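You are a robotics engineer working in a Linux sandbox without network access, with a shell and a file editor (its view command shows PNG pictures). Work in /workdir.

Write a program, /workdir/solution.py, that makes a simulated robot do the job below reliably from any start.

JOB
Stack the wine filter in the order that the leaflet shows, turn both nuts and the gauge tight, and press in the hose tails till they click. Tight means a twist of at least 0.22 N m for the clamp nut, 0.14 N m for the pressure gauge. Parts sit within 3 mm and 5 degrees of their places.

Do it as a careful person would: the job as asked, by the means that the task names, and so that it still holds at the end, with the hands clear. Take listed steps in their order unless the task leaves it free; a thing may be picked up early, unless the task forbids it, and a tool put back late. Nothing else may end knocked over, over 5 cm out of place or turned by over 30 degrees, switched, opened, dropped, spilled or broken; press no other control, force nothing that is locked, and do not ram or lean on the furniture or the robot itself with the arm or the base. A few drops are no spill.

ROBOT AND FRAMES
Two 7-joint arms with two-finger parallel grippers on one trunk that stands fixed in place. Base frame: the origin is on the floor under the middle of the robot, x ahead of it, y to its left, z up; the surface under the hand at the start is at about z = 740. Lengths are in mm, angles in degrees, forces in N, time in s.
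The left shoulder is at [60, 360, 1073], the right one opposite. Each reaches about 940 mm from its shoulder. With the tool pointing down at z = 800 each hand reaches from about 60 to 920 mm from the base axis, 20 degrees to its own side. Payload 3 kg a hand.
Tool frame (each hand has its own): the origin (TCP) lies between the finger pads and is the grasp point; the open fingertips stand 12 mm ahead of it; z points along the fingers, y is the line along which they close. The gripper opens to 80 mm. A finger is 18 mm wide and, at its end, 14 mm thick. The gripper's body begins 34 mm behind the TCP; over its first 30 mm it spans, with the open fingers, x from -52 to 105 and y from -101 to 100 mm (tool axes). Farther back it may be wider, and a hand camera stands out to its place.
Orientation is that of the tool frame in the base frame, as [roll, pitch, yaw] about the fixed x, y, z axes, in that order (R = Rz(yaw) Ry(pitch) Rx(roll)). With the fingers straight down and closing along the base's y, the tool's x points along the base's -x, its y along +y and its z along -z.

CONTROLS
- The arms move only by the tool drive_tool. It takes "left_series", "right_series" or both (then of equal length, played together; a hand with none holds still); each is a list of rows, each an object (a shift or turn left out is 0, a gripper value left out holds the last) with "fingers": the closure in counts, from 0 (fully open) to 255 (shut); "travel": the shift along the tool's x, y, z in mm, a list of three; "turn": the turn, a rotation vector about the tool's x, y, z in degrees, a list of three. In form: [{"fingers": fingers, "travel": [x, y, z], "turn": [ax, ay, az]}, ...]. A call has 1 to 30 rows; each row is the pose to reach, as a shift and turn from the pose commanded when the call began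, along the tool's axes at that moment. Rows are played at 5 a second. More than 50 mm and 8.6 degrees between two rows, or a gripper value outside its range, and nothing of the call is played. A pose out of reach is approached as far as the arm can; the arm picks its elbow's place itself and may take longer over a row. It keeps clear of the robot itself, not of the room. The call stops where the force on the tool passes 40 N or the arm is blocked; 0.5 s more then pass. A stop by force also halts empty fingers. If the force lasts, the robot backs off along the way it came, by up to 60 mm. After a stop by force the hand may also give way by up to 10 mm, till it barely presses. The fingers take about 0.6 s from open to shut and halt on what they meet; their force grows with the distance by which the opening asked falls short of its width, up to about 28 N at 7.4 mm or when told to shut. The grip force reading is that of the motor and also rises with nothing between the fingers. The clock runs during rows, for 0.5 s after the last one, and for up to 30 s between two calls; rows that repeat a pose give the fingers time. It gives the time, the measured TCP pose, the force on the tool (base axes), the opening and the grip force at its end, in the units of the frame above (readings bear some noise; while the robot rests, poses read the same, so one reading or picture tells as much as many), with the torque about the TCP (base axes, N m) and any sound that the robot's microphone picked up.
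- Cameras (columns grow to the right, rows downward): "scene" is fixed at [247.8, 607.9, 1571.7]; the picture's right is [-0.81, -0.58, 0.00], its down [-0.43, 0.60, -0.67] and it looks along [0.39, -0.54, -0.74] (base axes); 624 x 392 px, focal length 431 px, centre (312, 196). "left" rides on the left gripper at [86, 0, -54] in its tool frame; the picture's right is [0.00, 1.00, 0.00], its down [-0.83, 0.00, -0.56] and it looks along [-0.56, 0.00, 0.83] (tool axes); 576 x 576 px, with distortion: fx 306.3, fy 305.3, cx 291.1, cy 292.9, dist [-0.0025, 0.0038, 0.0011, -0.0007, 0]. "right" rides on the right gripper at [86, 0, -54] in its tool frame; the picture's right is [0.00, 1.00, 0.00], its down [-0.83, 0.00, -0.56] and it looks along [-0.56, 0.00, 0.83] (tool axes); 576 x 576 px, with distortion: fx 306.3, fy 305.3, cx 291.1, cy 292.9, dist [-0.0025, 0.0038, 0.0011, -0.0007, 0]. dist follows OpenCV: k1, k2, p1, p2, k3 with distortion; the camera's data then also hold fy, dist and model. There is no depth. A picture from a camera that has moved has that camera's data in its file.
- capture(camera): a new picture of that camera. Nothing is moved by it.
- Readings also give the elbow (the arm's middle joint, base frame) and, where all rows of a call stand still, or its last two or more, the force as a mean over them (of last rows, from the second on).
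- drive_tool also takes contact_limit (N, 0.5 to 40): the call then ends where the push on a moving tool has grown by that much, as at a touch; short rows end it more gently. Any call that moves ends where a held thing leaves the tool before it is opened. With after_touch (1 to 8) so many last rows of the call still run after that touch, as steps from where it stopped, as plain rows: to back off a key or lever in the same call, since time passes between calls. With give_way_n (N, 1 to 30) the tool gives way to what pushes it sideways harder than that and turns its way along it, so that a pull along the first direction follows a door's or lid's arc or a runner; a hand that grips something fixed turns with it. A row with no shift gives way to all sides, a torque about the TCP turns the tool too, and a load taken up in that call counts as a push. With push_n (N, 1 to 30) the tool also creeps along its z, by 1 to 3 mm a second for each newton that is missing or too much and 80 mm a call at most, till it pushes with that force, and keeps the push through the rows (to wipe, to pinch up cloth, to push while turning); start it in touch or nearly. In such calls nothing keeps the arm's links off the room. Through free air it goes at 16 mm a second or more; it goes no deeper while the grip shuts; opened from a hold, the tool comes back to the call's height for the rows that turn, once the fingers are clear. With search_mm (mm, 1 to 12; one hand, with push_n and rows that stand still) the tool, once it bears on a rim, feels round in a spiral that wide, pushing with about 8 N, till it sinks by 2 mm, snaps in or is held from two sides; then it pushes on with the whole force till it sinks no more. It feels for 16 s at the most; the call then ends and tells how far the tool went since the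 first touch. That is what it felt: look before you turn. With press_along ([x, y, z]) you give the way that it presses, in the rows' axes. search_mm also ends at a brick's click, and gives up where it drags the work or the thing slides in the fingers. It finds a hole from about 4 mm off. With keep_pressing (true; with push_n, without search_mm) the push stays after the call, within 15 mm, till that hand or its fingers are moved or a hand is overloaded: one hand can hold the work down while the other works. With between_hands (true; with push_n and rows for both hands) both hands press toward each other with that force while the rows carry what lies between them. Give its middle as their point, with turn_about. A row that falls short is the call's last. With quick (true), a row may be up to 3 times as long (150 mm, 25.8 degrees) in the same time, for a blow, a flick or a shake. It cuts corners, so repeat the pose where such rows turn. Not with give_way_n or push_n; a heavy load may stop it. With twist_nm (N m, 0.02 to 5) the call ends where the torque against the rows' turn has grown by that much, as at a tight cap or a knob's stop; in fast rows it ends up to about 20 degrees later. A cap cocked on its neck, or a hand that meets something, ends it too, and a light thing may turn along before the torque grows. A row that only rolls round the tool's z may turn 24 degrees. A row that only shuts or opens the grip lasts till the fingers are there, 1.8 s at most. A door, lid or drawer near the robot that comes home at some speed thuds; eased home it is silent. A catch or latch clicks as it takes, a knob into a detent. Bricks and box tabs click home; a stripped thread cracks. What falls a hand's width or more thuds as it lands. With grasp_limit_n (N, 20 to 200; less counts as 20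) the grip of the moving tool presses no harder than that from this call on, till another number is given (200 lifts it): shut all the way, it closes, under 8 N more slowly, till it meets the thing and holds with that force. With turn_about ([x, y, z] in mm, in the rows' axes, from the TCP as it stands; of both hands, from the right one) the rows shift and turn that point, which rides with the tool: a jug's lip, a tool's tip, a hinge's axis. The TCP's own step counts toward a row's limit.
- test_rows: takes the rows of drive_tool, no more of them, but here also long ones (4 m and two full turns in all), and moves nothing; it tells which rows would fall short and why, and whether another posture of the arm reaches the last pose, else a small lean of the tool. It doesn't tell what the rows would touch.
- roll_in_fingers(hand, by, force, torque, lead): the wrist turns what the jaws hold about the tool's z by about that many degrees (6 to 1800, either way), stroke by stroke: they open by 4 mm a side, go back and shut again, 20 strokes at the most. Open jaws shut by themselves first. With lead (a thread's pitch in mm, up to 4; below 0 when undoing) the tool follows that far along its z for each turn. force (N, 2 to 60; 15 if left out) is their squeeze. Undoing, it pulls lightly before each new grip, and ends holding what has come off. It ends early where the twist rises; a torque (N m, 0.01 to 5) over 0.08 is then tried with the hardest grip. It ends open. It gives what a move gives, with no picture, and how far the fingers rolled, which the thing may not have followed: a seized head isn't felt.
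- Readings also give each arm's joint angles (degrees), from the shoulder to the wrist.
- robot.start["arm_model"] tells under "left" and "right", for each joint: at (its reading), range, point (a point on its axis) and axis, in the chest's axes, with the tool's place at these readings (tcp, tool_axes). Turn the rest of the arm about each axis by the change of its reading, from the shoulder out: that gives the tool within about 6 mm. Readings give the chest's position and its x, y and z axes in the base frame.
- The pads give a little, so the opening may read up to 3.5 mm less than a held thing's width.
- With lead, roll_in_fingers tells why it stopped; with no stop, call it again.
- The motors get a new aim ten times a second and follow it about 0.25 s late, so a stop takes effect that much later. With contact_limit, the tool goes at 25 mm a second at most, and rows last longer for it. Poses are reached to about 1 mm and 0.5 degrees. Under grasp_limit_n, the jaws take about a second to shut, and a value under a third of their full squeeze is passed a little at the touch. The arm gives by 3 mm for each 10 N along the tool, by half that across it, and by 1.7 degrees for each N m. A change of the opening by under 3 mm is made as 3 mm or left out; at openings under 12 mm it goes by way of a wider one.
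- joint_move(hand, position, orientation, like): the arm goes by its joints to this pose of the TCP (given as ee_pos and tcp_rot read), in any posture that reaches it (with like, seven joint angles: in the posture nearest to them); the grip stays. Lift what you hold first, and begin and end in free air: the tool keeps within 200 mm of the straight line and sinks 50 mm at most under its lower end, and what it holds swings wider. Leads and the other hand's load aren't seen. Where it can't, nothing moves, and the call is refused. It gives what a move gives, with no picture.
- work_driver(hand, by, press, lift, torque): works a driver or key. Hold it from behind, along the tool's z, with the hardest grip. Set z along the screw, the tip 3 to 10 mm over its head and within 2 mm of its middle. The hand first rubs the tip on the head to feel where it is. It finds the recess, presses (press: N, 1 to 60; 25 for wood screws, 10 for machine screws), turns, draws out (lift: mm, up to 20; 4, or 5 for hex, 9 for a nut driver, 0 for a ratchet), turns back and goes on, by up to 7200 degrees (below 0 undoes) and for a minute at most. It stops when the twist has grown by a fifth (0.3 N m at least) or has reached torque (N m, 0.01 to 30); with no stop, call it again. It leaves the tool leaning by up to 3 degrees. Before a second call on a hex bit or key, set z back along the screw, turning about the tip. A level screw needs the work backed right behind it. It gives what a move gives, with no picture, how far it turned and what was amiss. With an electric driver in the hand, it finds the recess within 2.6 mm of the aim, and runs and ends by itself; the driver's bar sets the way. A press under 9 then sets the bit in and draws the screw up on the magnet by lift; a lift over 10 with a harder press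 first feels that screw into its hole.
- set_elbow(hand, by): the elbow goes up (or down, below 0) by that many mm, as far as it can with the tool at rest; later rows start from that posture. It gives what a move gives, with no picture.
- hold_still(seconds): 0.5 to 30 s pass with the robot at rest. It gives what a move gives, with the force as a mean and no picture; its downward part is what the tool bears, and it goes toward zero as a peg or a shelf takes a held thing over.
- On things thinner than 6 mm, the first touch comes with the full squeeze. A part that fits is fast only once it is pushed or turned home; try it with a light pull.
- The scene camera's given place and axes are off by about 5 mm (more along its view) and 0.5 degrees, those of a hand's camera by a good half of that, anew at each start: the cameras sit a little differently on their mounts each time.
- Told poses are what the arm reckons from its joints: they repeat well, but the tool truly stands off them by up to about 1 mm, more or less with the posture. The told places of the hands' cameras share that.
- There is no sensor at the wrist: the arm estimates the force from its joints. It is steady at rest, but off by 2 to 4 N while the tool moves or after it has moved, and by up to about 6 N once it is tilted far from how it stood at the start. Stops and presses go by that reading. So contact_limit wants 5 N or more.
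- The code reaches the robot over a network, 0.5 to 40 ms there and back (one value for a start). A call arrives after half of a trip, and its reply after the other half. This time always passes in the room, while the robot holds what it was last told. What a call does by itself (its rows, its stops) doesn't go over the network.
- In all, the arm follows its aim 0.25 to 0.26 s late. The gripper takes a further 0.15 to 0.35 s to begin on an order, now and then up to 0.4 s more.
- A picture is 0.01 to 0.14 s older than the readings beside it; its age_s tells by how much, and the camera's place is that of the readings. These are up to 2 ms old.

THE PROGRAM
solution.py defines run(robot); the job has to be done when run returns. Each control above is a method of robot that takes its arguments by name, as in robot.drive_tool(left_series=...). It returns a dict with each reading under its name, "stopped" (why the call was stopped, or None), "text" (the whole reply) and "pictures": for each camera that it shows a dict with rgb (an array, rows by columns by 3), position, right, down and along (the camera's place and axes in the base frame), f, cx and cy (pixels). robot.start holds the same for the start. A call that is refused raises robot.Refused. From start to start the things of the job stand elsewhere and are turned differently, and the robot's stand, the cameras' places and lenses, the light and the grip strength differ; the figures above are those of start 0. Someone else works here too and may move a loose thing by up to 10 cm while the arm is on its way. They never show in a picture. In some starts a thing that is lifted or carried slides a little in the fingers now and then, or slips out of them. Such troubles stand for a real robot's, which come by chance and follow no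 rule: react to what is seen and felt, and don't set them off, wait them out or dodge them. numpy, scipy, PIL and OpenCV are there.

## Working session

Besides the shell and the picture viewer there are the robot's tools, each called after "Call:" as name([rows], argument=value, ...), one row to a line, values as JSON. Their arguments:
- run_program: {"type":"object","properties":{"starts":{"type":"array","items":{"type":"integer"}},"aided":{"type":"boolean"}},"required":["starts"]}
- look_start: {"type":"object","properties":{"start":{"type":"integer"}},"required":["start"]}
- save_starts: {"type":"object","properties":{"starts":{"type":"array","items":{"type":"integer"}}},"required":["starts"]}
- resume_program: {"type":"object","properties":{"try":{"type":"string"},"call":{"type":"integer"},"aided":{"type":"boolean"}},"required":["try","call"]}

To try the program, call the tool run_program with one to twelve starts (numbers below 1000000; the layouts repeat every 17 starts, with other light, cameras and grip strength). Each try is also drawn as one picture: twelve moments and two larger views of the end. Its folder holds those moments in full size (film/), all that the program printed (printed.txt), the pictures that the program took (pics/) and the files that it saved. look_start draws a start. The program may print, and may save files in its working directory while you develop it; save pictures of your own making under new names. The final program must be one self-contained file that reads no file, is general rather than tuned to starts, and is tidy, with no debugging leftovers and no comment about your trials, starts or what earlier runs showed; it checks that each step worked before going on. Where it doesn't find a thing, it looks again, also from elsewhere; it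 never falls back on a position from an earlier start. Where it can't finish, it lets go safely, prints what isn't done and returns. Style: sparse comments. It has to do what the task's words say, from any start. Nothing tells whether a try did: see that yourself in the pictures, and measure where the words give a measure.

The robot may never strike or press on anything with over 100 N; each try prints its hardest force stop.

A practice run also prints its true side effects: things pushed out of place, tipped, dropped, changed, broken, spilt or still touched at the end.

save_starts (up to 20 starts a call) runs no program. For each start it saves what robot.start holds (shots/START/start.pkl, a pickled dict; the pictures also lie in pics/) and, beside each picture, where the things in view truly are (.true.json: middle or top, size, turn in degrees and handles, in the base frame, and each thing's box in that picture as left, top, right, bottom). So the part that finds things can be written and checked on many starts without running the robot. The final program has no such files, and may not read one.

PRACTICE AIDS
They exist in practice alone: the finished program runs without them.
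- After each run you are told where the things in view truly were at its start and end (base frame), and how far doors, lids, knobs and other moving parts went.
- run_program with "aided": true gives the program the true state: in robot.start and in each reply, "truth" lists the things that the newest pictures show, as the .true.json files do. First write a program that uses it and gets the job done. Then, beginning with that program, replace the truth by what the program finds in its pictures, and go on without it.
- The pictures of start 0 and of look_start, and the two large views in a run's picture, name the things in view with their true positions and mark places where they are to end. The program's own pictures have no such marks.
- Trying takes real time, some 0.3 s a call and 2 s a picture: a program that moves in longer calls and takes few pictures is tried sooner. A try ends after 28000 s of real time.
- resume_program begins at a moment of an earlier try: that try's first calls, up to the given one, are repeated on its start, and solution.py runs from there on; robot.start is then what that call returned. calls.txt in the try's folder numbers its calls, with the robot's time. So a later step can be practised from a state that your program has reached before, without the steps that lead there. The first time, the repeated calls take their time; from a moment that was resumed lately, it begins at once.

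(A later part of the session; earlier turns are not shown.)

```bash
cd /workdir; sed -n 331,600p src/f_job.py; cat src/z_dev.py
```

```text
                world.loose.remove(thing)
                raise Setback(f"there is no way to get at the {kind.name}")
            arm, grip, tool = plan
            self.park(self.arms[arm is self.left])
            if not arm.can_reach(*self.route(arm, arm.T, grip.T)):
                self.shunned.append((arm, grip.T))
                continue
            self.take(arm, thing, grip)
            self.seat.handled, self.seat.released = True, False
            if stopover is None:
                return tool
            self.set_down(tool, stopover)
        raise Setback(f"the arms can't reach the {kind.name}")

    def aim(self, tool):
        """Measures the part in the fingers and the base in one picture; returns the tool's pose at the seat."""
        world, load = self.world, self.load
        view, before = load.arm.look(), world.base
        if not self.check_load(view):
            raise Setback(f"the {load.kind.name} isn't in the fingers as it should be")
        self.refit_base(view, [(load.kind.shape, view.tool @ load.held)])
        tool = load.tool_for(world.base @ inv(before) @ tool, world.base @ self.seat.T)
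        goal = self.goal()
        if crowding(load.arm, shifted(load.tool_for(tool, goal.T), 2.5 * UP), load.width, world.obstacles()) == np.inf:
            tool = placing(load.arm, load.held, load.width, goal, world.obstacles())[1]
            if tool is None:
                raise Setback(f"the {load.kind.name} can't be put on in this grip")
        return load.tool_for(tool, world.base @ self.seat.T)

    def insert(self, tool):
        """Lowers the part that is held onto the filter; returns the tool's pose at the seat."""
        load, seat = self.load, self.seat
        arm, family = load.arm, load.kind.family

        def height():
            return arm.T[2, 3] - tool[2, 3]

        self.travel(arm, shifted(tool, (CRUISE - tool[2, 3]) * UP))
        tool = self.aim(tool)
        for guess in SECOND_GUESSES:
            for _ in range(3):
                self.travel(arm, shifted(tool, (seat.lead_in + 14) * UP), wait=3)
                tool = self.aim(tool)
                if norm(turn_of(inv(tool) @ arm.T)) < 6 and apart(tool[:3, 3], arm.T[:3, 3]) < 8:
                    break
            guess = guess + inject(self)  #D
            arm.home_in(shifted(tool, (seat.lead_in + 2) * UP + guess), load.held[:3, 3])
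            note("  over", arm.T[:3, 3] - tool[:3, 3] - seat.lead_in * UP, turn_of(arm.T @ inv(tool)))  #D
            arm.lower(height() - seat.rest + 2.5, 7, slow_first=height() - seat.lead_in + 3)
            note("  down", arm.T[:3, 3] - tool[:3, 3], turn_of(arm.T @ inv(tool)))  #D
            if family == "disc":
                return tool
            if family != "plate" and height() > seat.lead_in - 2.5:
                arm.drive([arm.T] * 2, push_n=8, search_mm=2.5, press_along=(-arm.T[2, :3]).tolist())
                note("  searched", arm.T[:3, 3] - tool[:3, 3], turn_of(arm.T @ inv(tool)))  #D
            if height() > seat.rest + 2:
                arm.lower(height() - seat.rest + 2.5, 13, slow_first=5)
                note("  pushed", arm.T[:3, 3] - tool[:3, 3], turn_of(arm.T @ inv(tool)))  #D
            if height() < max(seat.rest + 2.5, seat.lead_in - 7):
                return tool
        raise Setback(f"the {load.kind.name} won't go on")

    def press(self, arm, depth):
        """Pushes down, harder and harder, till a click is heard."""
        floor = arm.T[2, 3] - depth
        for limit in (22, 28, 33):
            if "snap" not in arm.heard and "click" not in arm.heard:
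                arm.lower(arm.T[2, 3] - floor + limit / 5, limit, slow_last=99)
        return "snap" in arm.heard or "click" in arm.heard

    def sweep_in(self, arm):
        """Narrows the fingertips just over the plate, which sweeps in a disc that hangs on the rim of the recess;
        false if they meet the disc from both sides."""
        arm.lower(arm.T[2, 3] - carry(self.world.base @ self.seat.T, (0, 0, RECESS + 12.4))[2], 5)
        arm.grip(self.kind.width - 4)
        clear = arm.opening < self.kind.width - 2.7
        arm.grip(self.kind.width + 8)
        return clear

    def put_on(self):
        """Fetches the next part and lets it go on its seat; returns the arm."""
        tool = self.fetch()
        arm, seat, family = self.load.arm, self.seat, self.kind.family
        arm.heard = ""
        tool = self.insert(tool)
        seat.made_fast = self.press(arm, arm.T[2, 3] - tool[2, 3]) if family == "tail" else family in ("plate", "spacer")
        self.let_go()
        seat.released = True
        if family == "disc":
            seat.made_fast = self.sweep_in(arm)
        arm.move(shifted(arm.T, max(TABLE + ROD_TOP + 35 - arm.T[2, 3], 50) * UP), wait=3)
        return arm

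    def inspect(self, view):
        """The next part's pose over its seat, if the view shows it there."""
        world, kind, seat = self.world, self.kind, self.seat
        self.refit_base(view, [(kind.shape, world.base @ seat.T)])
        view.classify()
        place, parts, fits = world.base @ seat.T, world.filter_parts(), []
        for z in (0, seat.rest, *np.arange(seat.rest + 4, seat.lead_in, 4)):
            T, met = measure([view], kind.shape, shifted(place, z * UP), (0.7, 0.7, 2, 2, 2, 1), [(RODS, world.base)] + parts[1:])
            fits.append((met[0] * min(view.likeness(kind, T, spill_weight=0)[0][0] / 0.5, 1), len(fits), T))
            if len(fits) > 1 and max(fits)[0] > 0.5:
                break
        met, _, T = max(fits)
        through = view.shows_through(kind.shape, T, parts)
        note("  placed", kind.name, (inv(place) @ T)[:3, 3], turn_of(inv(place) @ T), np.array([fit[0] for fit in fits[:4]]), met, "through", through, view.likeness(kind, T, spill_weight=0)[0])  #D
        show(view, [(kind.shape, T)], "placed")  #D
        probe_next(self, view)  #D
        if kind.family == "disc":
            return np.eye(4) if met > 0.3 and through < 0.4 else None
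        return inv(place) @ T if met > (0.22 if seat.released else 0.35) + through / 4 else None

    def find_on_seat(self, arm=None):
        """Looks from several sides, if need be, till the next part is seen where it should be by now."""
        seat, sightings = self.seat, []
        for number in range(3 if seat.released else 2):
            if number == 0 and arm and between(arm.T[:3, 2], -UP) < 25:
                view = arm.look()
            else:
                view = self.look_at((self.world.base @ seat.T)[:3, 3], 190, next(self.outlooks), -10)
            found = self.inspect(view)
            sightings += [] if found is None else [found]
            if found is not None and self.is_down(found, 0 if seat.made_fast else seat.rest):
                return found
        return min(sightings, key=lambda T: T[2, 3], default=None)

    @staticmethod
    def is_down(found, height=0.0):
        return apart(found[:3, 3], (0, 0)) < 2.5 and found[2, 3] < height + 2.2 and between(found[:3, 2], UP) < 4

    def over_seat(self, height, opening, unlike=None):
        """Brings the handier hand, upright, over the seat; if asked, turned well away from a given yaw."""
        point, obstacles = carry(self.world.base @ self.seat.T, (0, 0, height)), self.world.obstacles()
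        yaws = [yaw for yaw in ANY_YAW if unlike is None or abs(wrap(yaw - unlike, 180)) > 50]
        options = [(arm.strain(T) + 2 * T[0, 0] + apart(arm.T[:3, 3], point) / 150, (arm, T))
                   for arm in self.arms for T in (pose(point, upright(yaw)) for yaw in yaws)]
        best = cheapest(options, lambda item: crowding(*item, opening, obstacles))[1]
        if best is None:
            raise Setback(f"no hand can get over the {self.kind.name}")
        arm, T = best
        self.travel(arm, shifted(T, 45 * UP), opening, wait=3)
        self.refit_base(arm.look(), [(self.kind.shape, self.world.base @ self.seat.T)])
        return arm

    def centre_on(self, arm, height):
        arm.home_in(pose(carry(self.world.base @ self.seat.T, (0, 0, height)), upright(lean_and_yaw(arm.T)[1])))

    def seat_disc(self):
        yaw = None
        for _ in range(3):
            arm = self.over_seat(RECESS + 15, 66, yaw)
            self.centre_on(arm, RECESS + 18)
            clear, yaw = self.sweep_in(arm), lean_and_yaw(arm.T)[1]
            arm.move(shifted(arm.T, 45 * UP), wait=3)
            if clear:
                break
        return arm, clear

    def seat_tail(self, height):
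        """Pushes on the tail's top with the shut fingers. One that is down already doesn't click again."""
        top = self.kind.shape.hi[2] + 12
        arm = self.over_seat(top, 0)
        self.centre_on(arm, top + height + 3)
        arm.heard = ""
        clicked = self.press(arm, height + 3)
        arm.shift(50 * UP)
        return None, clicked or height < 1.5

    def screw(self, height):
        """Turns a nut or the gauge down till two tries running have ended at the twist; one that binds too high
        up is backed off and begun again."""
        kind, seat = self.kind, self.seat
        arm, stops, start = self.over_seat(kind.grip + height, kind.width + 16), 0, height
        for _ in range(9):
            self.centre_on(arm, kind.grip + np.clip(height, 0.5, seat.rest + 2))
            by = 150 if stops else 1440
            if stops and height > 3:
                by = -90 - 360 * (start - height) / THREAD_PITCH
            reply = arm.call("roll_in_fingers", hand=arm.side, by=by, lead=np.sign(by) * THREAD_PITCH,
                             **({"torque": TWISTS[kind.family]} if by > 0 else {}))
            height = start if by < 0 else height - THREAD_PITCH * reply["fingers rolled"] / 360
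            stops = stops + 1 if by > 0 and "rose to the torque" in (reply["stopped"] or "") else 0
            if arm.opening < kind.width + 4:
                arm.grip(kind.width + 16)
            if stops == 2:
                break
        arm.move(shifted(arm.T, 45 * UP), wait=3)
        return arm, stops == 2

    def fit(self):
        """One try at putting the next part on and making it fast."""
        world, kind, seat = self.world, self.kind, self.seat
        family = kind.family
        found = self.find_on_seat() if seat.handled else None
        if found is None:
            found = self.find_on_seat(self.put_on())
        if found is None:
            raise Setback(f"the {kind.name} isn't on the filter")
        world.loose = [thing for thing in world.loose if apart(thing.middle, (world.base @ seat.T)[:3, 3]) > 12]
        if not seat.made_fast and self.is_down(found, seat.rest + 2):
            height = max(found[2, 3], 0)
            arm, seat.made_fast = (self.screw(height) if family in TWISTS else self.seat_tail(height) if family == "tail"
                                   else self.seat_disc() if family == "disc" else (None, True))
            if not seat.made_fast:
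                raise Setback(f"the {kind.name} doesn't go home")
            seat.released, found = True, self.find_on_seat(arm)
        if found is None or not self.is_down(found):
            seat.made_fast = False
            if found is not None and not (family in TWISTS and self.is_down(found, seat.rest + 2)):
                seat.handled = False
                world.loose.append(Thing(kind, world.base @ seat.T @ found, 0.9))
            raise Setback(f"the {kind.name} isn't down in its place")
        world.built.append(Thing(kind, seat.T))

    def tighten_again(self):
        if not self.screw(0.0)[1]:
            raise Setback("the first nut doesn't come tight")

    def free_hands(self):
        """Lifts the hands clear, lays aside what is held, and looks for what has slipped out."""
        for arm in self.arms:
            if arm.T[2, 3] < CRUISE - 10:
                arm.drive(arm.path(shifted(arm.T, (CRUISE - arm.T[2, 3]) * UP)))
        if self.load and self.load.arm.opening < self.load.width - 3:
            self.last_seen, self.load = self.load.arm.T[:3, 3], None
            self.take_in(self.look_round(self.last_seen))
        if self.load:
            self.put_aside()

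    def persist(self, step, tries):
        for number in range(tries):
            try:
                self.free_hands()
                return step()
            except Setback as setback:
                print(f"{setback}; {'looking again' if number + 1 < tries else 'giving up'}")
                note("SETBACK", setback)  #D
        raise Setback("too many setbacks")

    def run(self):
        if not resume(self):  #D
            self.persist(self.get_bearings, 3)  #D
        #F self.persist(self.get_bearings, 3)
        for name in LEAFLET_ORDER[len(self.world.built):]:
            checkpoint(self)  #D
            earlier, self.kind, self.shunned = self.seat, KINDS[name], []
            self.seat = Seat(self.world, self.kind)
            self.persist(self.fit, 12)
            if name == "nut" and self.world.count("nut") == 2 and earlier:
                self.seat = earlier
                self.persist(self.tighten_again, 3)


def run(robot):
    job = Job(robot)
    try:
        job.run()
    except Setback:
        pass
    except Exception as e:  #D
        import traceback; print(traceback.format_exc()[-700:])  #D
    try:
        job.persist(lambda: [job.park(arm) for arm in job.arms], 3)
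    except Setback:
        print("The hands couldn't be parked.")
    left = LEAFLET_ORDER[len(job.world.built):]
    print("Not done: " + ", ".join(left) if left else "The filter is assembled.")




# dev helpers
import pickle, os, time as _time
from PIL import Image
np.set_printoptions(precision=2, suppress=True, linewidth=200)
_N = dict(calls=0, shots=0, t=0)
_log = open("log.txt", "w", buffering=1) if not os.path.exists("src") else None


def _fmt(x):
    if isinstance(x, np.ndarray) and x.shape == (4, 4):
        if x[2, 2] < 0:
            lean, yaw = lean_and_yaw(x)
            return f"{x[:3, 3]}y{yaw:.1f}l{lean[:2]}"
        return f"{x[:3, 3]}r{turn_of(x)}"
    if isinstance(x, (float, np.floating)): return f"{x:.2f}"
    if isinstance(x, tuple): return "(" + " ".join(map(_fmt, x)) + ")"
    return str(x)


def note(*a):
    print(f"[{_N['calls']}|{_N['t']:.0f}]", *map(_fmt, a), file=_log)


def trace(arm, control, arguments, reply):
    _N['calls'] += 1; _N['t'] = reply.get('time', _N['t'])
    if control in ("capture",): return
    how = {k: v for k, v in arguments.items() if not k.endswith("series") and k != "hand"}
    rows = arguments.get(arm.side + "_series", [{}])
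    extra = {k: v for k, v in reply.items() if not k.startswith(('left_', 'right_', 'chest', 'text', 'pict', 'time', 'truth', 'stopped', 'left j', 'right j'))}
    note("    .", arm.side[0], control[:5], len(rows), rows[0].get("fingers", ""), how or "", arm.T, "F", np.array(arm.read("contact_force")), np.array(arm.read("torque")),
         "w", arm.opening, arm.read("finger_force"), "q", np.round(arm.read("joint angles")[4:]).astype(int), (reply.get("stopped") or "")[:200], extra or "")


def show(view, items, tag, blockers=(), size=480):
    uvs = []
    for i, (shape, T) in enumerate(items):
        uvs.append(view.project(carry(T, view.visible_edges(shape, T, list(blockers) + list(items[:i]))[:, :3])))
    uv = np.vstack(uvs + [view.project(carry(items[0][1], items[0][0].middle))[None]])
    c = (uv.min(0) + uv.max(0)) / 2; s = size / ((uv.max(0) - uv.min(0)).max() + 40)
    M = np.array([[-s, 0, size / 2 + s * c[0]], [0, -s, size / 2 + s * c[1]]])
    im = cv2.warpAffine((255 * (view.rgb / 255.) ** 0.8).astype(np.uint8), M, (size, size), flags=cv2.INTER_CUBIC)
    for k, u in enumerate(uvs):
        for q in u @ M[:, :2].T + M[:, 2]:
            cv2.circle(im, (int(q[0] * 16), int(q[1] * 16)), 12, [(255, 0, 255), (0, 255, 255), (255, 255, 0)][k % 3], -1, cv2.LINE_AA, 4)
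    cv2.putText(im, f"{_N['calls']} {tag}", (4, 16), 0, 0.55, (255, 0, 0), 2)
    _N['shots'] += 1
    Image.fromarray(im).save(f"v{_N['shots']:03d}_{_N['calls']}_{tag}.jpg", quality=88)


def show_world(world, views):
    note("world: leaflet", world.leaflet, "tray", world.tray)
    for t in world.loose: note("   ", t.kind.name, t.middle, round(between(t.T[:3, 2], UP)), t.merit)


def checkpoint(job, **more):
    w = job.world
    state = dict(base=w.base, tray=w.tray, leaflet=w.leaflet, loose=[(t.kind.name, t.T, t.merit) for t in w.loose], built=[(t.kind.name, t.T, t.merit) for t in w.built],
                 cams=[(a.camera.mount, a.camera.table) for a in job.arms], calls=_N['calls'], more=more)
    pickle.dump(state, open(f"state_{_N['calls']}.pkl", "wb"))
    note("checkpoint", _N['calls'], len(w.built))


def resume(job):
    if job.left.robot.start["time"] < 1: return False
    s = pickle.load(open("/workdir/resume.pkl", "rb")); w = job.world
    w.base, w.tray, w.leaflet = s['base'], s['tray'], s['leaflet']
    w.loose, w.built = ([Thing(KINDS[n], T, m) for n, T, m in s[k]] for k in ('loose', 'built'))
    for a, (m, t) in zip(job.arms, s['cams']): a.camera.mount, a.camera.table = m, t
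    _N['calls'] = s['calls']; job.more = s['more']
    return True


def inject(job):
    return np.zeros(3)



def probe_next(job, view):
    w = job.world; n = len(w.built) + 1
    if n >= len(LEAFLET_ORDER) or job.kind.family in TWISTS and False: return
    w.built.append(Thing(job.kind, job.seat.T))
    kind = KINDS[LEAFLET_ORDER[n]]; seat = Seat(w, kind); place = w.base @ seat.T; parts = w.filter_parts(); fits = []
    if view.inside(view.project(place[:3, 3]), 60):
        for z in (0, seat.rest, *np.arange(seat.rest + 4, seat.lead_in, 4)):
            T, met = measure([view], kind.shape, shifted(place, z * UP), (0.7, 0.7, 2, 2, 2, 1), [(RODS, w.base)] + parts[1:])
            fits.append((met[0] * min(view.likeness(kind, T, spill_weight=0)[0][0] / 0.5, 1), len(fits), T))
        met, _, T = max(fits)
        note("  absent", kind.name, met, "through", view.shows_through(kind.shape, T, parts), view.likeness(kind, T, spill_weight=0)[0])
    w.built.pop()
```

```bash
cd /workdir; cat src/c_see.py src/d_world.py; cat dev/rv.py dev/g2.py dev/m.py
```

```text
# ---------------------------------------------------------------- pictures

class View:
    """A hand camera's picture, with the tool's pose and the camera's pose on the tool."""

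    def __init__(self, picture, tool, opening, camera):
        self.rgb = np.ascontiguousarray(picture["rgb"])
        self.soft = cv2.GaussianBlur(self.rgb.astype(np.float32), (0, 0), 0.7)
        self.focal = np.array([picture["f"], picture.get("fy", picture["f"])])
        self.centre = np.array([picture["cx"], picture["cy"]])
        self.dist = np.array(picture.get("dist", np.zeros(5)), float)
        self.size = np.array(self.rgb.shape[1::-1])
        self.tool, self.opening, self.camera = tool, opening, camera
        self.colours = self.open = None

    @property
    def T(self):
        return self.tool @ self.camera.mount

    def pixels(self, Q):
        depth = np.maximum(Q[..., 2], 1e-3)
        x, y = np.clip(Q[..., 0] / depth, -3, 3), np.clip(Q[..., 1] / depth, -3, 3)
        k1, k2, p1, p2, k3 = self.dist
        r = x * x + y * y
        s = 1 + r * (k1 + r * (k2 + r * k3))
        return np.stack([x * s + 2 * p1 * x * y + p2 * (r + 2 * x * x),
                         y * s + 2 * p2 * x * y + p1 * (r + 2 * y * y)], -1) * self.focal + self.centre

    def project(self, P):
        return self.pixels(carry(inv(self.T), P))

    def meet(self, uv, z):
        """Where the ray through a pixel comes down to the height z."""
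        T = self.T
        ray = T[:3, :3] @ np.r_[(uv - self.centre) / self.focal, 1]
        return T[:3, 3] + ray * (z - T[2, 3]) / min(ray[2], -0.05)

    def scale(self, P):
        return self.focal[0] / max(carry(inv(self.T), P)[2], 20)

    def inside(self, uv, border):
        return ((uv > border) & (uv < self.size - border)).all(-1)

    def at(self, uv):
        uv = np.clip(np.rint(uv).astype(int), 0, self.size - 1)
        return uv[..., 1], uv[..., 0]

    def blank(self, shape, T, margin=3):
        """Takes the pixels that a shape covers out of the open ones."""
        for solid in shape.solids:
            Q = carry(inv(self.T) @ T, lattice(*np.linspace(solid.lo, solid.hi, 7).T))
            if (Q[:, 2] > 15).any():
                hull = cv2.convexHull(np.rint(self.pixels(Q[Q[:, 2] > 15])).astype(np.int32))
                cv2.fillConvexPoly(self.open, hull, 0)
                cv2.polylines(self.open, [hull], True, 0, 2 * margin + 1)

    def classify(self):
        """Works out how well each pixel agrees with each of the paints."""
        if self.colours is not None:
            return
        self.open = np.pad(np.ones(self.size[::-1] - 6, np.uint8), 3)
        for shape, T in hand_parts(self.tool, self.opening)[:2] + [(Shape(PALM.solids[0]), self.tool)]:
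            self.blank(shape, T)
        r, g, b = cv2.split(np.log(cv2.GaussianBlur(self.soft, (0, 0), 0.6) + 4) - self.camera.table)
        light, ruddy, warm = (r + g + b) / 3, r - g, (r + g) / 2 - b
        bare = ((np.abs(ruddy) < 0.03) & (np.abs(warm) < 0.04) & (light > -0.6) & (self.open > 0)).astype(np.float32)
        around = [cv2.blur(cv2.blur(image, (91, 91)), (91, 91)) for image in (bare * light, bare)]
        light -= np.maximum((around[0] - 0.005) / (around[1] + 0.05), -0.3)
        self.colours = np.ones((len(PAINTS), *light.shape), np.float32)
        for agreement, bounds in zip(self.colours, PAINTS.values()):
            for value, (lo, hi), blur in zip((light, ruddy, warm), bounds, (0.2, 0.04, 0.04)):
                np.minimum(agreement, 0.5 + np.minimum(value - lo, hi - value) / blur, out=agreement)
        np.maximum(self.colours, 0, out=self.colours)

    def patches(self, paint, least):
        """The middles and radii, in pixels, of the patches of a paint."""
        mask = ndimage.binary_fill_holes((self.colours[PAINT_NUMBER[paint]] > 0.5) & (self.open > 0))
        depth = cv2.GaussianBlur(cv2.distanceTransform(mask.astype(np.uint8), cv2.DIST_L2, 5), (0, 0), 1)
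        rows, columns = np.nonzero((depth == cv2.dilate(depth, np.ones((9, 9)))) & (depth > least))
        found = []
        for i in np.argsort(-depth[rows, columns]):
            uv = np.array([columns[i], rows[i]], float)
            if all(apart(uv, other) > radius for other, radius in found):
                found.append((uv, depth[rows[i], columns[i]]))
        return found

    def likeness(self, kind, T, shifts=np.zeros((1, 3)), spill_weight=0.8):
        """For each shift of a part: how well the colours agree with it, less the share of the pixels just round
        it that have its main colour too; and how much of it is in the open."""
        shape, paint = kind.shape, kind.paints[0]
        seen, weight = shape.side_seen(carry(inv(T), self.T[:3, 3]))
        weight = weight * (0.25 + np.maximum(shape.normals[seen] @ T[2, :3], 0))
        uv, middle = self.project(carry(T, shape.points[seen])), carry(T, shape.middle)
        hull = cv2.convexHull(uv.astype(np.float32))[:, 0]
        hull = np.vstack([hull, hull[:1]])
        run = np.r_[0, np.cumsum(norm(np.diff(hull, axis=0)))]
        halo = np.stack([np.interp(np.linspace(0, run[-1], 40, endpoint=False), run, c) for c in hull.T], 1)
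        out = unit(np.roll(halo, -1, 0) - np.roll(halo, 1, 0))[:, ::-1] * [1, -1]
        halo = halo + out * np.sign(((halo - uv.mean(0)) * out).sum()) * (2 + 3 * self.scale(middle))
        slide = (self.project(middle + shifts) - self.project(middle))[:, None]
        within, round_it = self.at(uv + slide), self.at(halo + slide)
        known = self.open[within] * weight
        agreement = (self.colours[(shape.paints[seen], *within)] * known).sum(1) / (known.sum(1) + 1e-6)
        spill = (self.colours[PAINT_NUMBER[paint]][round_it] * self.open[round_it]).sum(1)
        return agreement - spill_weight * spill / (self.open[round_it].sum(1) + 1.0), known.sum(1) / weight.sum()

    def scan(self, kind, rest, spot, yaws, span):
        """The resting pose, within span of a spot, in which a part agrees best with the colours."""
        for _ in range(2):
            shifts = lattice(*[np.linspace(-span, span, 11)] * 2, [0])
            agreement, share = np.stack([self.likeness(kind, kind.resting(spot, rest, yaw), shifts) for yaw in yaws], 1)
            merit = agreement * np.minimum(share / 0.85, 1)
            i, k = np.unravel_index(merit.argmax(), merit.shape)
            if merit[i, k] < 0.33:
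                return None
            spot, yaw, span = spot + shifts[k], yaws[i], span / 4
            yaws = yaws[i] + (yaws[1] - yaws[0]) * np.linspace(-0.6, 0.6, 5) if len(yaws) > 1 else yaws
        return kind.resting(spot, rest, yaw)

    def match(self, E, T, reach):
        """For the edge points E of a shape at T in the camera's frame: the nearest edges (or dark lines) in the
        picture, the normals there and how far each is to be trusted."""
        uv, dark = self.pixels(carry(T, E[:, :3])), E[:, 7] > 0
        if not len(E):
            return uv, uv, np.zeros(0)
        normal = unit(self.pixels(carry(T, E[:, :3] + 0.1 * E[:, 3:6])) - uv)[:, ::-1] * [-1, 1]
        s = np.arange(-reach - 2.0, reach + 2.1, 0.5)
        line = uv[:, None] + s[:, None] * normal[:, None]
        aside = (normal[:, ::-1] * [-1.1, 1.1])[:, None]
        c = sum(cv2.remap(self.soft, (line + k * aside).astype(np.float32), None, cv2.INTER_CUBIC,
                          borderMode=cv2.BORDER_REPLICATE) for k in (-1, 0, 1)) / 3
        grey = c.mean(2)
        step = np.sqrt(((c[:, 5:-3] - c[:, 3:-5]) ** 2).mean(2))
        valley = np.maximum(grey[:, 1:-7] + grey[:, 7:-1] - 2 * grey[:, 4:-4], 0) / 2
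        strength = np.where(dark[:, None], valley, step) * 10 / np.sqrt(np.abs(grey).mean(1, keepdims=True) + 10)
        offsets, before, mid, after = s[5:-5], strength[:, :-2], strength[:, 1:-1], strength[:, 2:]
        merit = np.where((mid >= before) & (mid > after), np.sqrt(mid) * np.exp(-(offsets / reach) ** 2), 0)
        i, k = np.arange(len(mid)), merit.argmax(1)
        a, b, c = before[i, k], mid[i, k], after[i, k]
        offset = offsets[k] + np.clip(0.25 * (a - c) / np.minimum(a - 2 * b + c, -1e-6), -0.25, 0.25)
        trust = E[:, 6] * np.clip((b - 1.5) / 6, 0, 1) * (merit[i, k] > 0) * (~dark | (reach < 3))
        return uv + offset[:, None] * normal, normal, trust

    def shows_through(self, shape, T, behind):
        """The share that is seen of the edges that a shape at T would hide."""
        eye, seen, count = carry(inv(T), self.T[:3, 3]), 0.0, 0.0
        for i, (other, at) in enumerate(behind):
            E = self.visible_edges(other, at, behind[:i] + behind[i + 1:])
            E = E[shape.hides(carry(inv(T) @ at, E[:, :3]), eye, -1.5)]
            seen, count = seen + self.match(E, inv(self.T) @ at, 2)[2].sum(), count + E[:, 6].sum()
        return seen / max(count, 8)

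    def visible_edges(self, shape, T, blockers):
        """T and the blockers' poses are in the base frame."""
        eye = self.T[:3, 3]
        E = shape.edges(carry(inv(T), eye))
        E = E[self.inside(self.project(carry(T, E[:, :3])), 8) & (E[:, 6] > 0)]
        E = E[~shape.hides(E[:, :3], carry(inv(T), eye))]
        for other, at in [*hand_parts(self.tool, self.opening)[:2], (Shape(PALM.solids[0]), self.tool), *blockers]:
            E = E[~other.hides(carry(inv(at) @ T, E[:, :3]), carry(inv(at), eye), 0.9)]
        return E


def fit_edges(sights, place, spread, reaches):
    """Finds the numbers x, of prior spread as given, that lay the shapes' edges on those in the pictures.

    sights holds (view, shape, blockers); place(x) gives each shape's pose in its camera's frame.
    Returns x and, for each sight, the share of its edges that were met.
    """
    spread = np.asarray(spread, float)
    x = np.zeros(len(spread))

    def misses(x):
        return np.concatenate([((sight[0].pixels(carry(T, P)) - goal) * normal).sum(1)
                               for sight, T, (P, goal, normal, _) in zip(sights, place(x), marks)])

    for number, reach in enumerate(reaches):
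        if number % 2 == 0:
            edges = [view.visible_edges(shape, view.T @ T, blockers) for (view, shape, blockers), T in zip(sights, place(x))]
        marks = [(E[:, :3], *sight[0].match(E, T, reach)) for sight, T, E in zip(sights, place(x), edges)]
        trust = np.concatenate([mark[3] for mark in marks])
        miss = misses(x)
        J = np.stack([(misses(x + 0.01 * e) - miss) / 0.01 for e in np.eye(len(x))], 1)
        step = np.zeros(len(x))
        for scale in np.geomspace(0.6 * reach, max(0.45, 0.2 * reach), 6):
            w = trust / (1 + ((miss + J @ step) / scale) ** 2) ** 2
            step = -np.linalg.solve(J.T @ (w[:, None] * J) + np.diag(spread ** -2), J.T @ (w * miss) + x / spread ** 2)
        x = x + step
    met = np.split(trust * np.exp(-misses(x) ** 2), np.cumsum([len(E) for E in edges])[:-1])
    return x, [m.sum() / max(E[:, 6].sum(), 20) for m, E in zip(met, edges)]


def measure(views, shape, T, spread, blockers=(), reaches=(5, 3, 2, 1.5), axes=np.eye(4)):
    """The shape's pose near T, and the share of its edges met in each view; spread is along the given axes."""
    start, middle = inv(axes) @ T, carry(inv(axes) @ T, shape.middle)
    cameras = [inv(view.T) @ axes for view in views]
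    x, met = fit_edges([(view, shape, blockers) for view in views],
                       lambda x: [camera @ nudged(start, x, middle) for camera in cameras], spread, reaches)
    return axes @ nudged(start, x, middle), met


class Camera:
    """What is learnt about a hand's camera: its pose on the tool and the log colour that the table has for it."""

    def __init__(self):
        self.mount, self.table = MOUNT, None

    def balance(self, views):
        spots = lattice(np.arange(350, 800, 10), np.arange(-550, 550, 10), [TABLE])
        seen = []
        for view in views:
            uv = view.project(spots)
            seen.append(np.log(view.soft[view.at(uv[view.inside(uv, 10) & (uv[:, 1] < 0.64 * view.size[1])])] + 4))
        seen = np.vstack(seen)
        tint = seen - seen.mean(1, keepdims=True)
        usual = np.median(tint, axis=0)
        for limit in (0.08, 0.04, 0.03):
            bare = norm(tint - usual) < limit
            usual = np.median(tint[bare], axis=0)
        self.table = (usual + np.median(seen[bare].mean(1))).astype(np.float32)


# ---------------------------------------------------------------- the table top

ON_A_SURFACE = (6, 6, 0.7, 0.4, 0.4, 6)
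ROUGHLY_LEVEL = (6, 6, 2.5, 3, 3, 8)


class Thing:
    def __init__(self, kind, T, merit=0.0, eye=None):
        self.kind, self.T, self.merit, self.eye = kind, T, merit, eye

    @property
    def middle(self):
        return carry(self.T, self.kind.shape.middle)


def within(p, xs, ys):
    return xs[0] < p[0] < xs[1] and ys[0] < p[1] < ys[1]


class World:
    """Where things are. The built parts' poses are in the frame of the filter's base."""

    def __init__(self):
        self.base = self.tray = self.leaflet = None
        self.loose, self.built = [], []

    def filter_parts(self):
        return [(BASE, self.base)] + [(thing.kind.shape, self.base @ thing.T) for thing in self.built]

    def obstacles(self, without=None):
        found = [(shape, T) for shape, T in ((TRAY, self.tray), (LEAFLET, self.leaflet)) if T is not None]
        found += [] if self.base is None else self.filter_parts()
        return found + [(thing.kind.shape, thing.T) for thing in self.loose if thing is not without]

    def count(self, family):
        return sum(thing.kind.family == family for thing in self.built)

    def level(self):
        """The height of the stack's top over the table."""
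        return FIRST_TOP + PITCH * self.count("plate")

    def room(self, p):
        return min(shape.distance(carry(inv(T), [p + 8 * UP]))[0] for shape, T in self.obstacles())

    def floor(self, p, kind):
        """The height of what a part at p would be resting on."""
        if self.base is not None and within(carry(inv(self.base), p), DECK_X, DECK_Y):
            on_stack = p[2] > TABLE + self.level() - RECESS and BASE.solids[1].side(*carry(inv(self.base), p)[:2]) < 0
            return TABLE + (self.level() if on_stack else DECK)
        q = np.full(3, np.inf) if self.tray is None else carry(inv(self.tray), p)
        if kind.family == "disc" and min(apart(q, post) for post in POSTS) < 18:
            return TABLE + POST_TOP
        return TABLE + TRAY_TOP * within(q, TRAY_X, TRAY_Y)

    def settled(self, kind, T, tolerance):
        """The resting pose that T is nearly in, or else T itself."""
        middle, slope = carry(T, kind.shape.middle), between(T[:3, 2], UP)
        rest, floor = min(kind.rests, key=lambda rest: abs(rest[0] - slope)), self.floor(middle, kind)
        if abs(rest[0] - slope) > tolerance or abs(middle[2] - rest[1] - floor) > tolerance / 2:
            return T
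        return kind.resting(np.r_[middle[:2], floor], rest, heading(T[:3, 2] if rest[0] % 180 else T[:3, 0] * T[2, 2]))

    def prepare(self, view):
        view.classify()
        if self.leaflet is not None:
            view.blank(LEAFLET, self.leaflet, 4)

    def find_leaflet(self, views):
        on_page = carry(LEAFLET_STANCE, lattice((8, 30, 70, 110), np.linspace(-200, 200, 11), [0]))
        beside = np.vstack([lattice((-8, -20), np.linspace(-200, 200, 11), [0]),
                            carry(LEAFLET_STANCE, lattice((0, 25, 50, 75), (-240, -220, 220, 240), [0]))])

        def merit(options):
            a, table = np.radians(options[:, 2:]), []
            for P in (on_page, beside):
                X = np.stack([options[:, :1] + P[:, 0] * np.cos(a) - P[:, 1] * np.sin(a),
                              options[:, 1:2] + P[:, 0] * np.sin(a) + P[:, 1] * np.cos(a), TABLE + P[:, 2] + 0 * a], -1)
                pixels = [view.at(view.project(X)) for view in views]
                known = sum(view.open[at].sum(1) for view, at in zip(views, pixels))
                bare = sum((view.colours[0][at] * view.open[at]).sum(1) for view, at in zip(views, pixels))
                table.append((bare + 15) / (known + 30))
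            return table[1] - table[0]

        options = lattice(np.arange(660, 1000, 15.0), np.arange(-300, 420, 30.0), np.arange(-24, 25, 4.0))
        for step in (6.0, 2.0):
            best = options[merit(options).argmax()]
            options = best + step * lattice(*[np.arange(-3, 4)] * 3) * [1, 2, 0.25]
        if merit(best[None])[0] > 0.45:
            self.leaflet = flat((*best[:2], TABLE), best[2]) @ LEAFLET_STANCE

    def find_tray(self, views):
        found = []
        for view in views:
            for uv, radius in view.patches("slate", 15)[:2]:
                T = view.scan(TRAY_KIND, TRAY_KIND.rests[0], view.meet(uv, TABLE), np.arange(-30, 31, 10), 100)
                if T is not None:
                    T, met = measure(views, TRAY, T, (10, 10, 0.3, 0.05, 0.05, 4), reaches=(12, 8, 5, 3))
                    found.append((np.sort(met)[-2:].mean(), len(found), T))
        if found and max(found)[0] > 0.2:
            self.tray = max(found)[2]

    def find_base(self, views):
        """Goes by the two coloured rings round the ports."""
        found = []
        for view in views:
            rings = []
            for paint in ("red", "green"):
                mask = ((view.colours[PAINT_NUMBER[paint]] > 0.5) & (view.open > 0)).astype(np.uint8)
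                outlines = cv2.findContours(cv2.dilate(mask, np.ones((3, 3))), cv2.RETR_EXTERNAL, cv2.CHAIN_APPROX_NONE)[0]
                rings.append([view.meet(np.array(cv2.minEnclosingCircle(o)[0]), TABLE + DECK) for o in outlines if len(o) > 25])
            for red, green in ((r, g) for r in rings[0] for g in rings[1] if 85 < apart(r, g) < 125):
                yaw = heading(red - green) - 90
                T = flat((red + green) / 2 - DECK * UP - way(yaw) * PORTS["red tail"][0], yaw)
                T, met = measure([view], BASE, T, ON_A_SURFACE, [(t.kind.shape, T @ t.T) for t in self.built], (7, 5, 3, 2, 1.5))
                found.append((met[0], len(found), T))
        if found and max(found)[0] > 0.3:
            self.base = max(found)[2]
            return True
        return False

    def sight(self, view, kind, rest, uv):
        """The part of this kind that rests in this way round a pixel, if there is one."""
        floor = self.floor(view.meet(uv, TABLE + self.level() + rest[1]), kind)
        if floor < TABLE + self.level():
            floor = TABLE + POST_TOP * (kind.family == "disc")
        for _ in range(2):
            floor = self.floor(view.meet(uv, floor + rest[1]), kind)
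        yaws = np.arange(0, 180, 10) if kind.family == "plate" else np.arange(0, 360, 20) if rest[0] % 180 else [0]
        T = view.scan(kind, rest, view.meet(uv, floor + rest[1]) - rest[1] * UP, yaws, 0.9 * kind.patch)
        if T is None:
            return None
        T, met = measure([view], kind.shape, T, ROUGHLY_LEVEL)
        agreement, share = view.likeness(kind, T)
        if share[0] > 0.6 and agreement[0] > 0.4 and met[0] > 0.35:
            merit = (agreement[0] + 2 * met[0]) / 3 * min(1, 0.5 + 0.55 * share[0])
            return Thing(kind, self.settled(kind, T, 8), merit - 0.08 * (rest is not kind.rests[0]), view.T[:3, 3])

    def sightings(self, view, kinds):
        self.prepare(view)
        found = []
        for kind in kinds:
            for uv, radius in (patch for paint in kind.paints for patch in view.patches(paint, 2.5)):
                p = view.meet(uv, TABLE + 10)
                if 0.35 < radius / view.scale(p) / kind.patch < 1.7 and within(p, (150, 1000), (-800, 900)):
                    found += [self.sight(view, kind, rest, uv) for rest in kind.rests]
        return [thing for thing in found if thing]

    def hidden(self, thing, eye):
        return any(shape.hides(carry(inv(T), thing.middle[None]), carry(inv(T), eye), 0.3)[0]
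                   for shape, T in self.obstacles(thing) if shape is not TRAY)

    def observe(self, views):
        """Takes in what the views show, and forgets the things that they show to be gone."""
        kinds = [kind for kind in KINDS.values() if sum(thing.kind is kind for thing in self.built) < kind.count]
        seen = [thing for view in views for thing in self.sightings(view, kinds)]
        for thing in self.loose:
            checks = [view.likeness(thing.kind, thing.T) for view in views if not self.hidden(thing, view.T[:3, 3])]
            gone = any(share[0] > 0.85 and agreement[0] < 0.25 for agreement, share in checks)
            renewed = any(other.kind is thing.kind and other.merit > min(thing.merit - 0.1, 0.65)
                          and apart(other.middle, thing.middle) < thing.kind.patch for other in seen)
            if not gone and not renewed:
                seen.append(thing)
        self.loose = []
        for thing in sorted(seen, key=lambda t: -t.merit):
            middle, kind = thing.middle, thing.kind
            if thing.merit < 0.48 or sum(other.kind is kind for other in self.loose + self.built) >= kind.count:
                continue
            if any(apart(middle, other.middle) < 0.6 * (min(kind.patch, 20) + min(other.kind.patch, 20)) for other in self.loose):
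                continue
            if thing.eye is None or not self.hidden(thing, thing.eye):
                self.loose.append(thing)
        for thing in self.loose:
            thing.eye = None


import sys,re,glob,json,pickle; sys.path.insert(0,'/workdir/dev')
from S import *
from PIL import Image
class Run:
    def __init__(s,name):
        s.d=glob.glob(f'/workdir/runs/{name}*')[0]; s.log=open(s.d+'/log.txt').read().splitlines()
        s.states={int(re.search(r'state_(\d+)',f).group(1)):f for f in glob.glob(s.d+'/state_*.pkl')}
    def state(s,call):
        k=max([c for c in s.states if c<=call] or [min(s.states)]); return pickle.load(open(s.states[k],'rb'))
    def world(s,call):
        st=s.state(call); w=World(); w.base,w.tray,w.leaflet=st['base'],st['tray'],st['leaflet']
        w.loose,w.built=([Thing(KINDS[n],T,m) for n,T,m in st[k]] for k in ('loose','built')); return w
    def view(s,call):
        caps=[int(l.split()[0]) for l in open(s.d+'/calls.txt') if 'capture' in l]
        f=sorted((f for f in glob.glob(f'{s.d}/pics/*.png') if '/000_' not in f),key=lambda f:int(f.split('/')[-1].split('_')[0]))[caps.index(call)]; side=f[:-4].split('_')[-1]; p=json.load(open(f[:-4]+'.json')); p['rgb']=np.array(Image.open(f).convert('RGB'))
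        for l in s.log:
            m=re.match(r'\[(\d+)\|\d+\]     \. (.) .*?\[([-\d. ]+)\]y([-\d.]+)l\[([-\d. ]+)\].* w ([-\d.]+)',l)
            if m and int(m.group(1))<=call and m.group(2)==side[0]: last=m
        tool=pose(np.array(last.group(3).split(),float),turn(np.r_[np.array(last.group(5).split(),float),0])@upright(float(last.group(4))))
        c=Camera(); c.mount,c.table=s.state(call)['cams'][side=='right']
        return View(p,tool,float(last.group(6)),c)
def crop(view,items,size=600,blockers=()):
    uvs=[view.project(carry(T,view.visible_edges(sh,T,list(blockers))[:,:3])) for sh,T in items]
    uv=np.vstack(uvs); c=(uv.min(0)+uv.max(0))/2; k=size/((uv.max(0)-uv.min(0)).max()+30)
    M=np.array([[-k,0,size/2+k*c[0]],[0,-k,size/2+k*c[1]]]); im=cv2.warpAffine((255*(view.rgb/255.)**0.7).astype(np.uint8),M,(size,size),flags=cv2.INTER_CUBIC)
    for i,u in enumerate(uvs):
        for q in u@M[:,:2].T+M[:,2]: cv2.circle(im,(int(q[0]*16),int(q[1]*16)),16,[(255,0,255),(0,255,255),(255,255,0)][i%3],-1,cv2.LINE_AA,4)
    return im
def out(ims,cols=3,name='a'):
    ims=list(ims); ims+= [np.zeros_like(ims[0])]*(-len(ims)%cols)
    Image.fromarray(np.vstack([np.hstack(ims[i:i+cols]) for i in range(0,len(ims),cols)])).save(f'/workdir/view/{name}.png')
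from rv import *
import _s
_s._log=sys.stdout; _s.show=lambda *a,**k:None
class R:
    start={}
for name,call in (('021',310),('021',290),('021',421),('021',442),('021',477),('022_start103',479),('022_start103',389),('022_start107',53),('022_start103',324)):
    r=Run(name); v=r.view(call); j=Job(R); j.world=r.world(call-1); j.kind=KINDS[LEAFLET_ORDER[len(j.world.built)]]; j.seat=Seat(j.world,j.kind)
    print(name,call,j.inspect(v) is not None)
import sys,glob,re; sys.path.insert(0,'/workdir/dev')
from mont import *
d=glob.glob(f'/workdir/runs/{sys.argv[1]}*')[0]; pat=sys.argv[2] if len(sys.argv)>2 else ''; sc=float(sys.argv[3]) if len(sys.argv)>3 else 0.8
fs=[f for f in sorted(glob.glob(d+'/v*.jpg')) if re.search(pat,f.split('/')[-1])]
save(mont([np.array(Image.open(f)) for f in fs[-30:]],min(len(fs),int(1900/480/sc)),sc),'/workdir/view/a.png'); print(len(fs))
```

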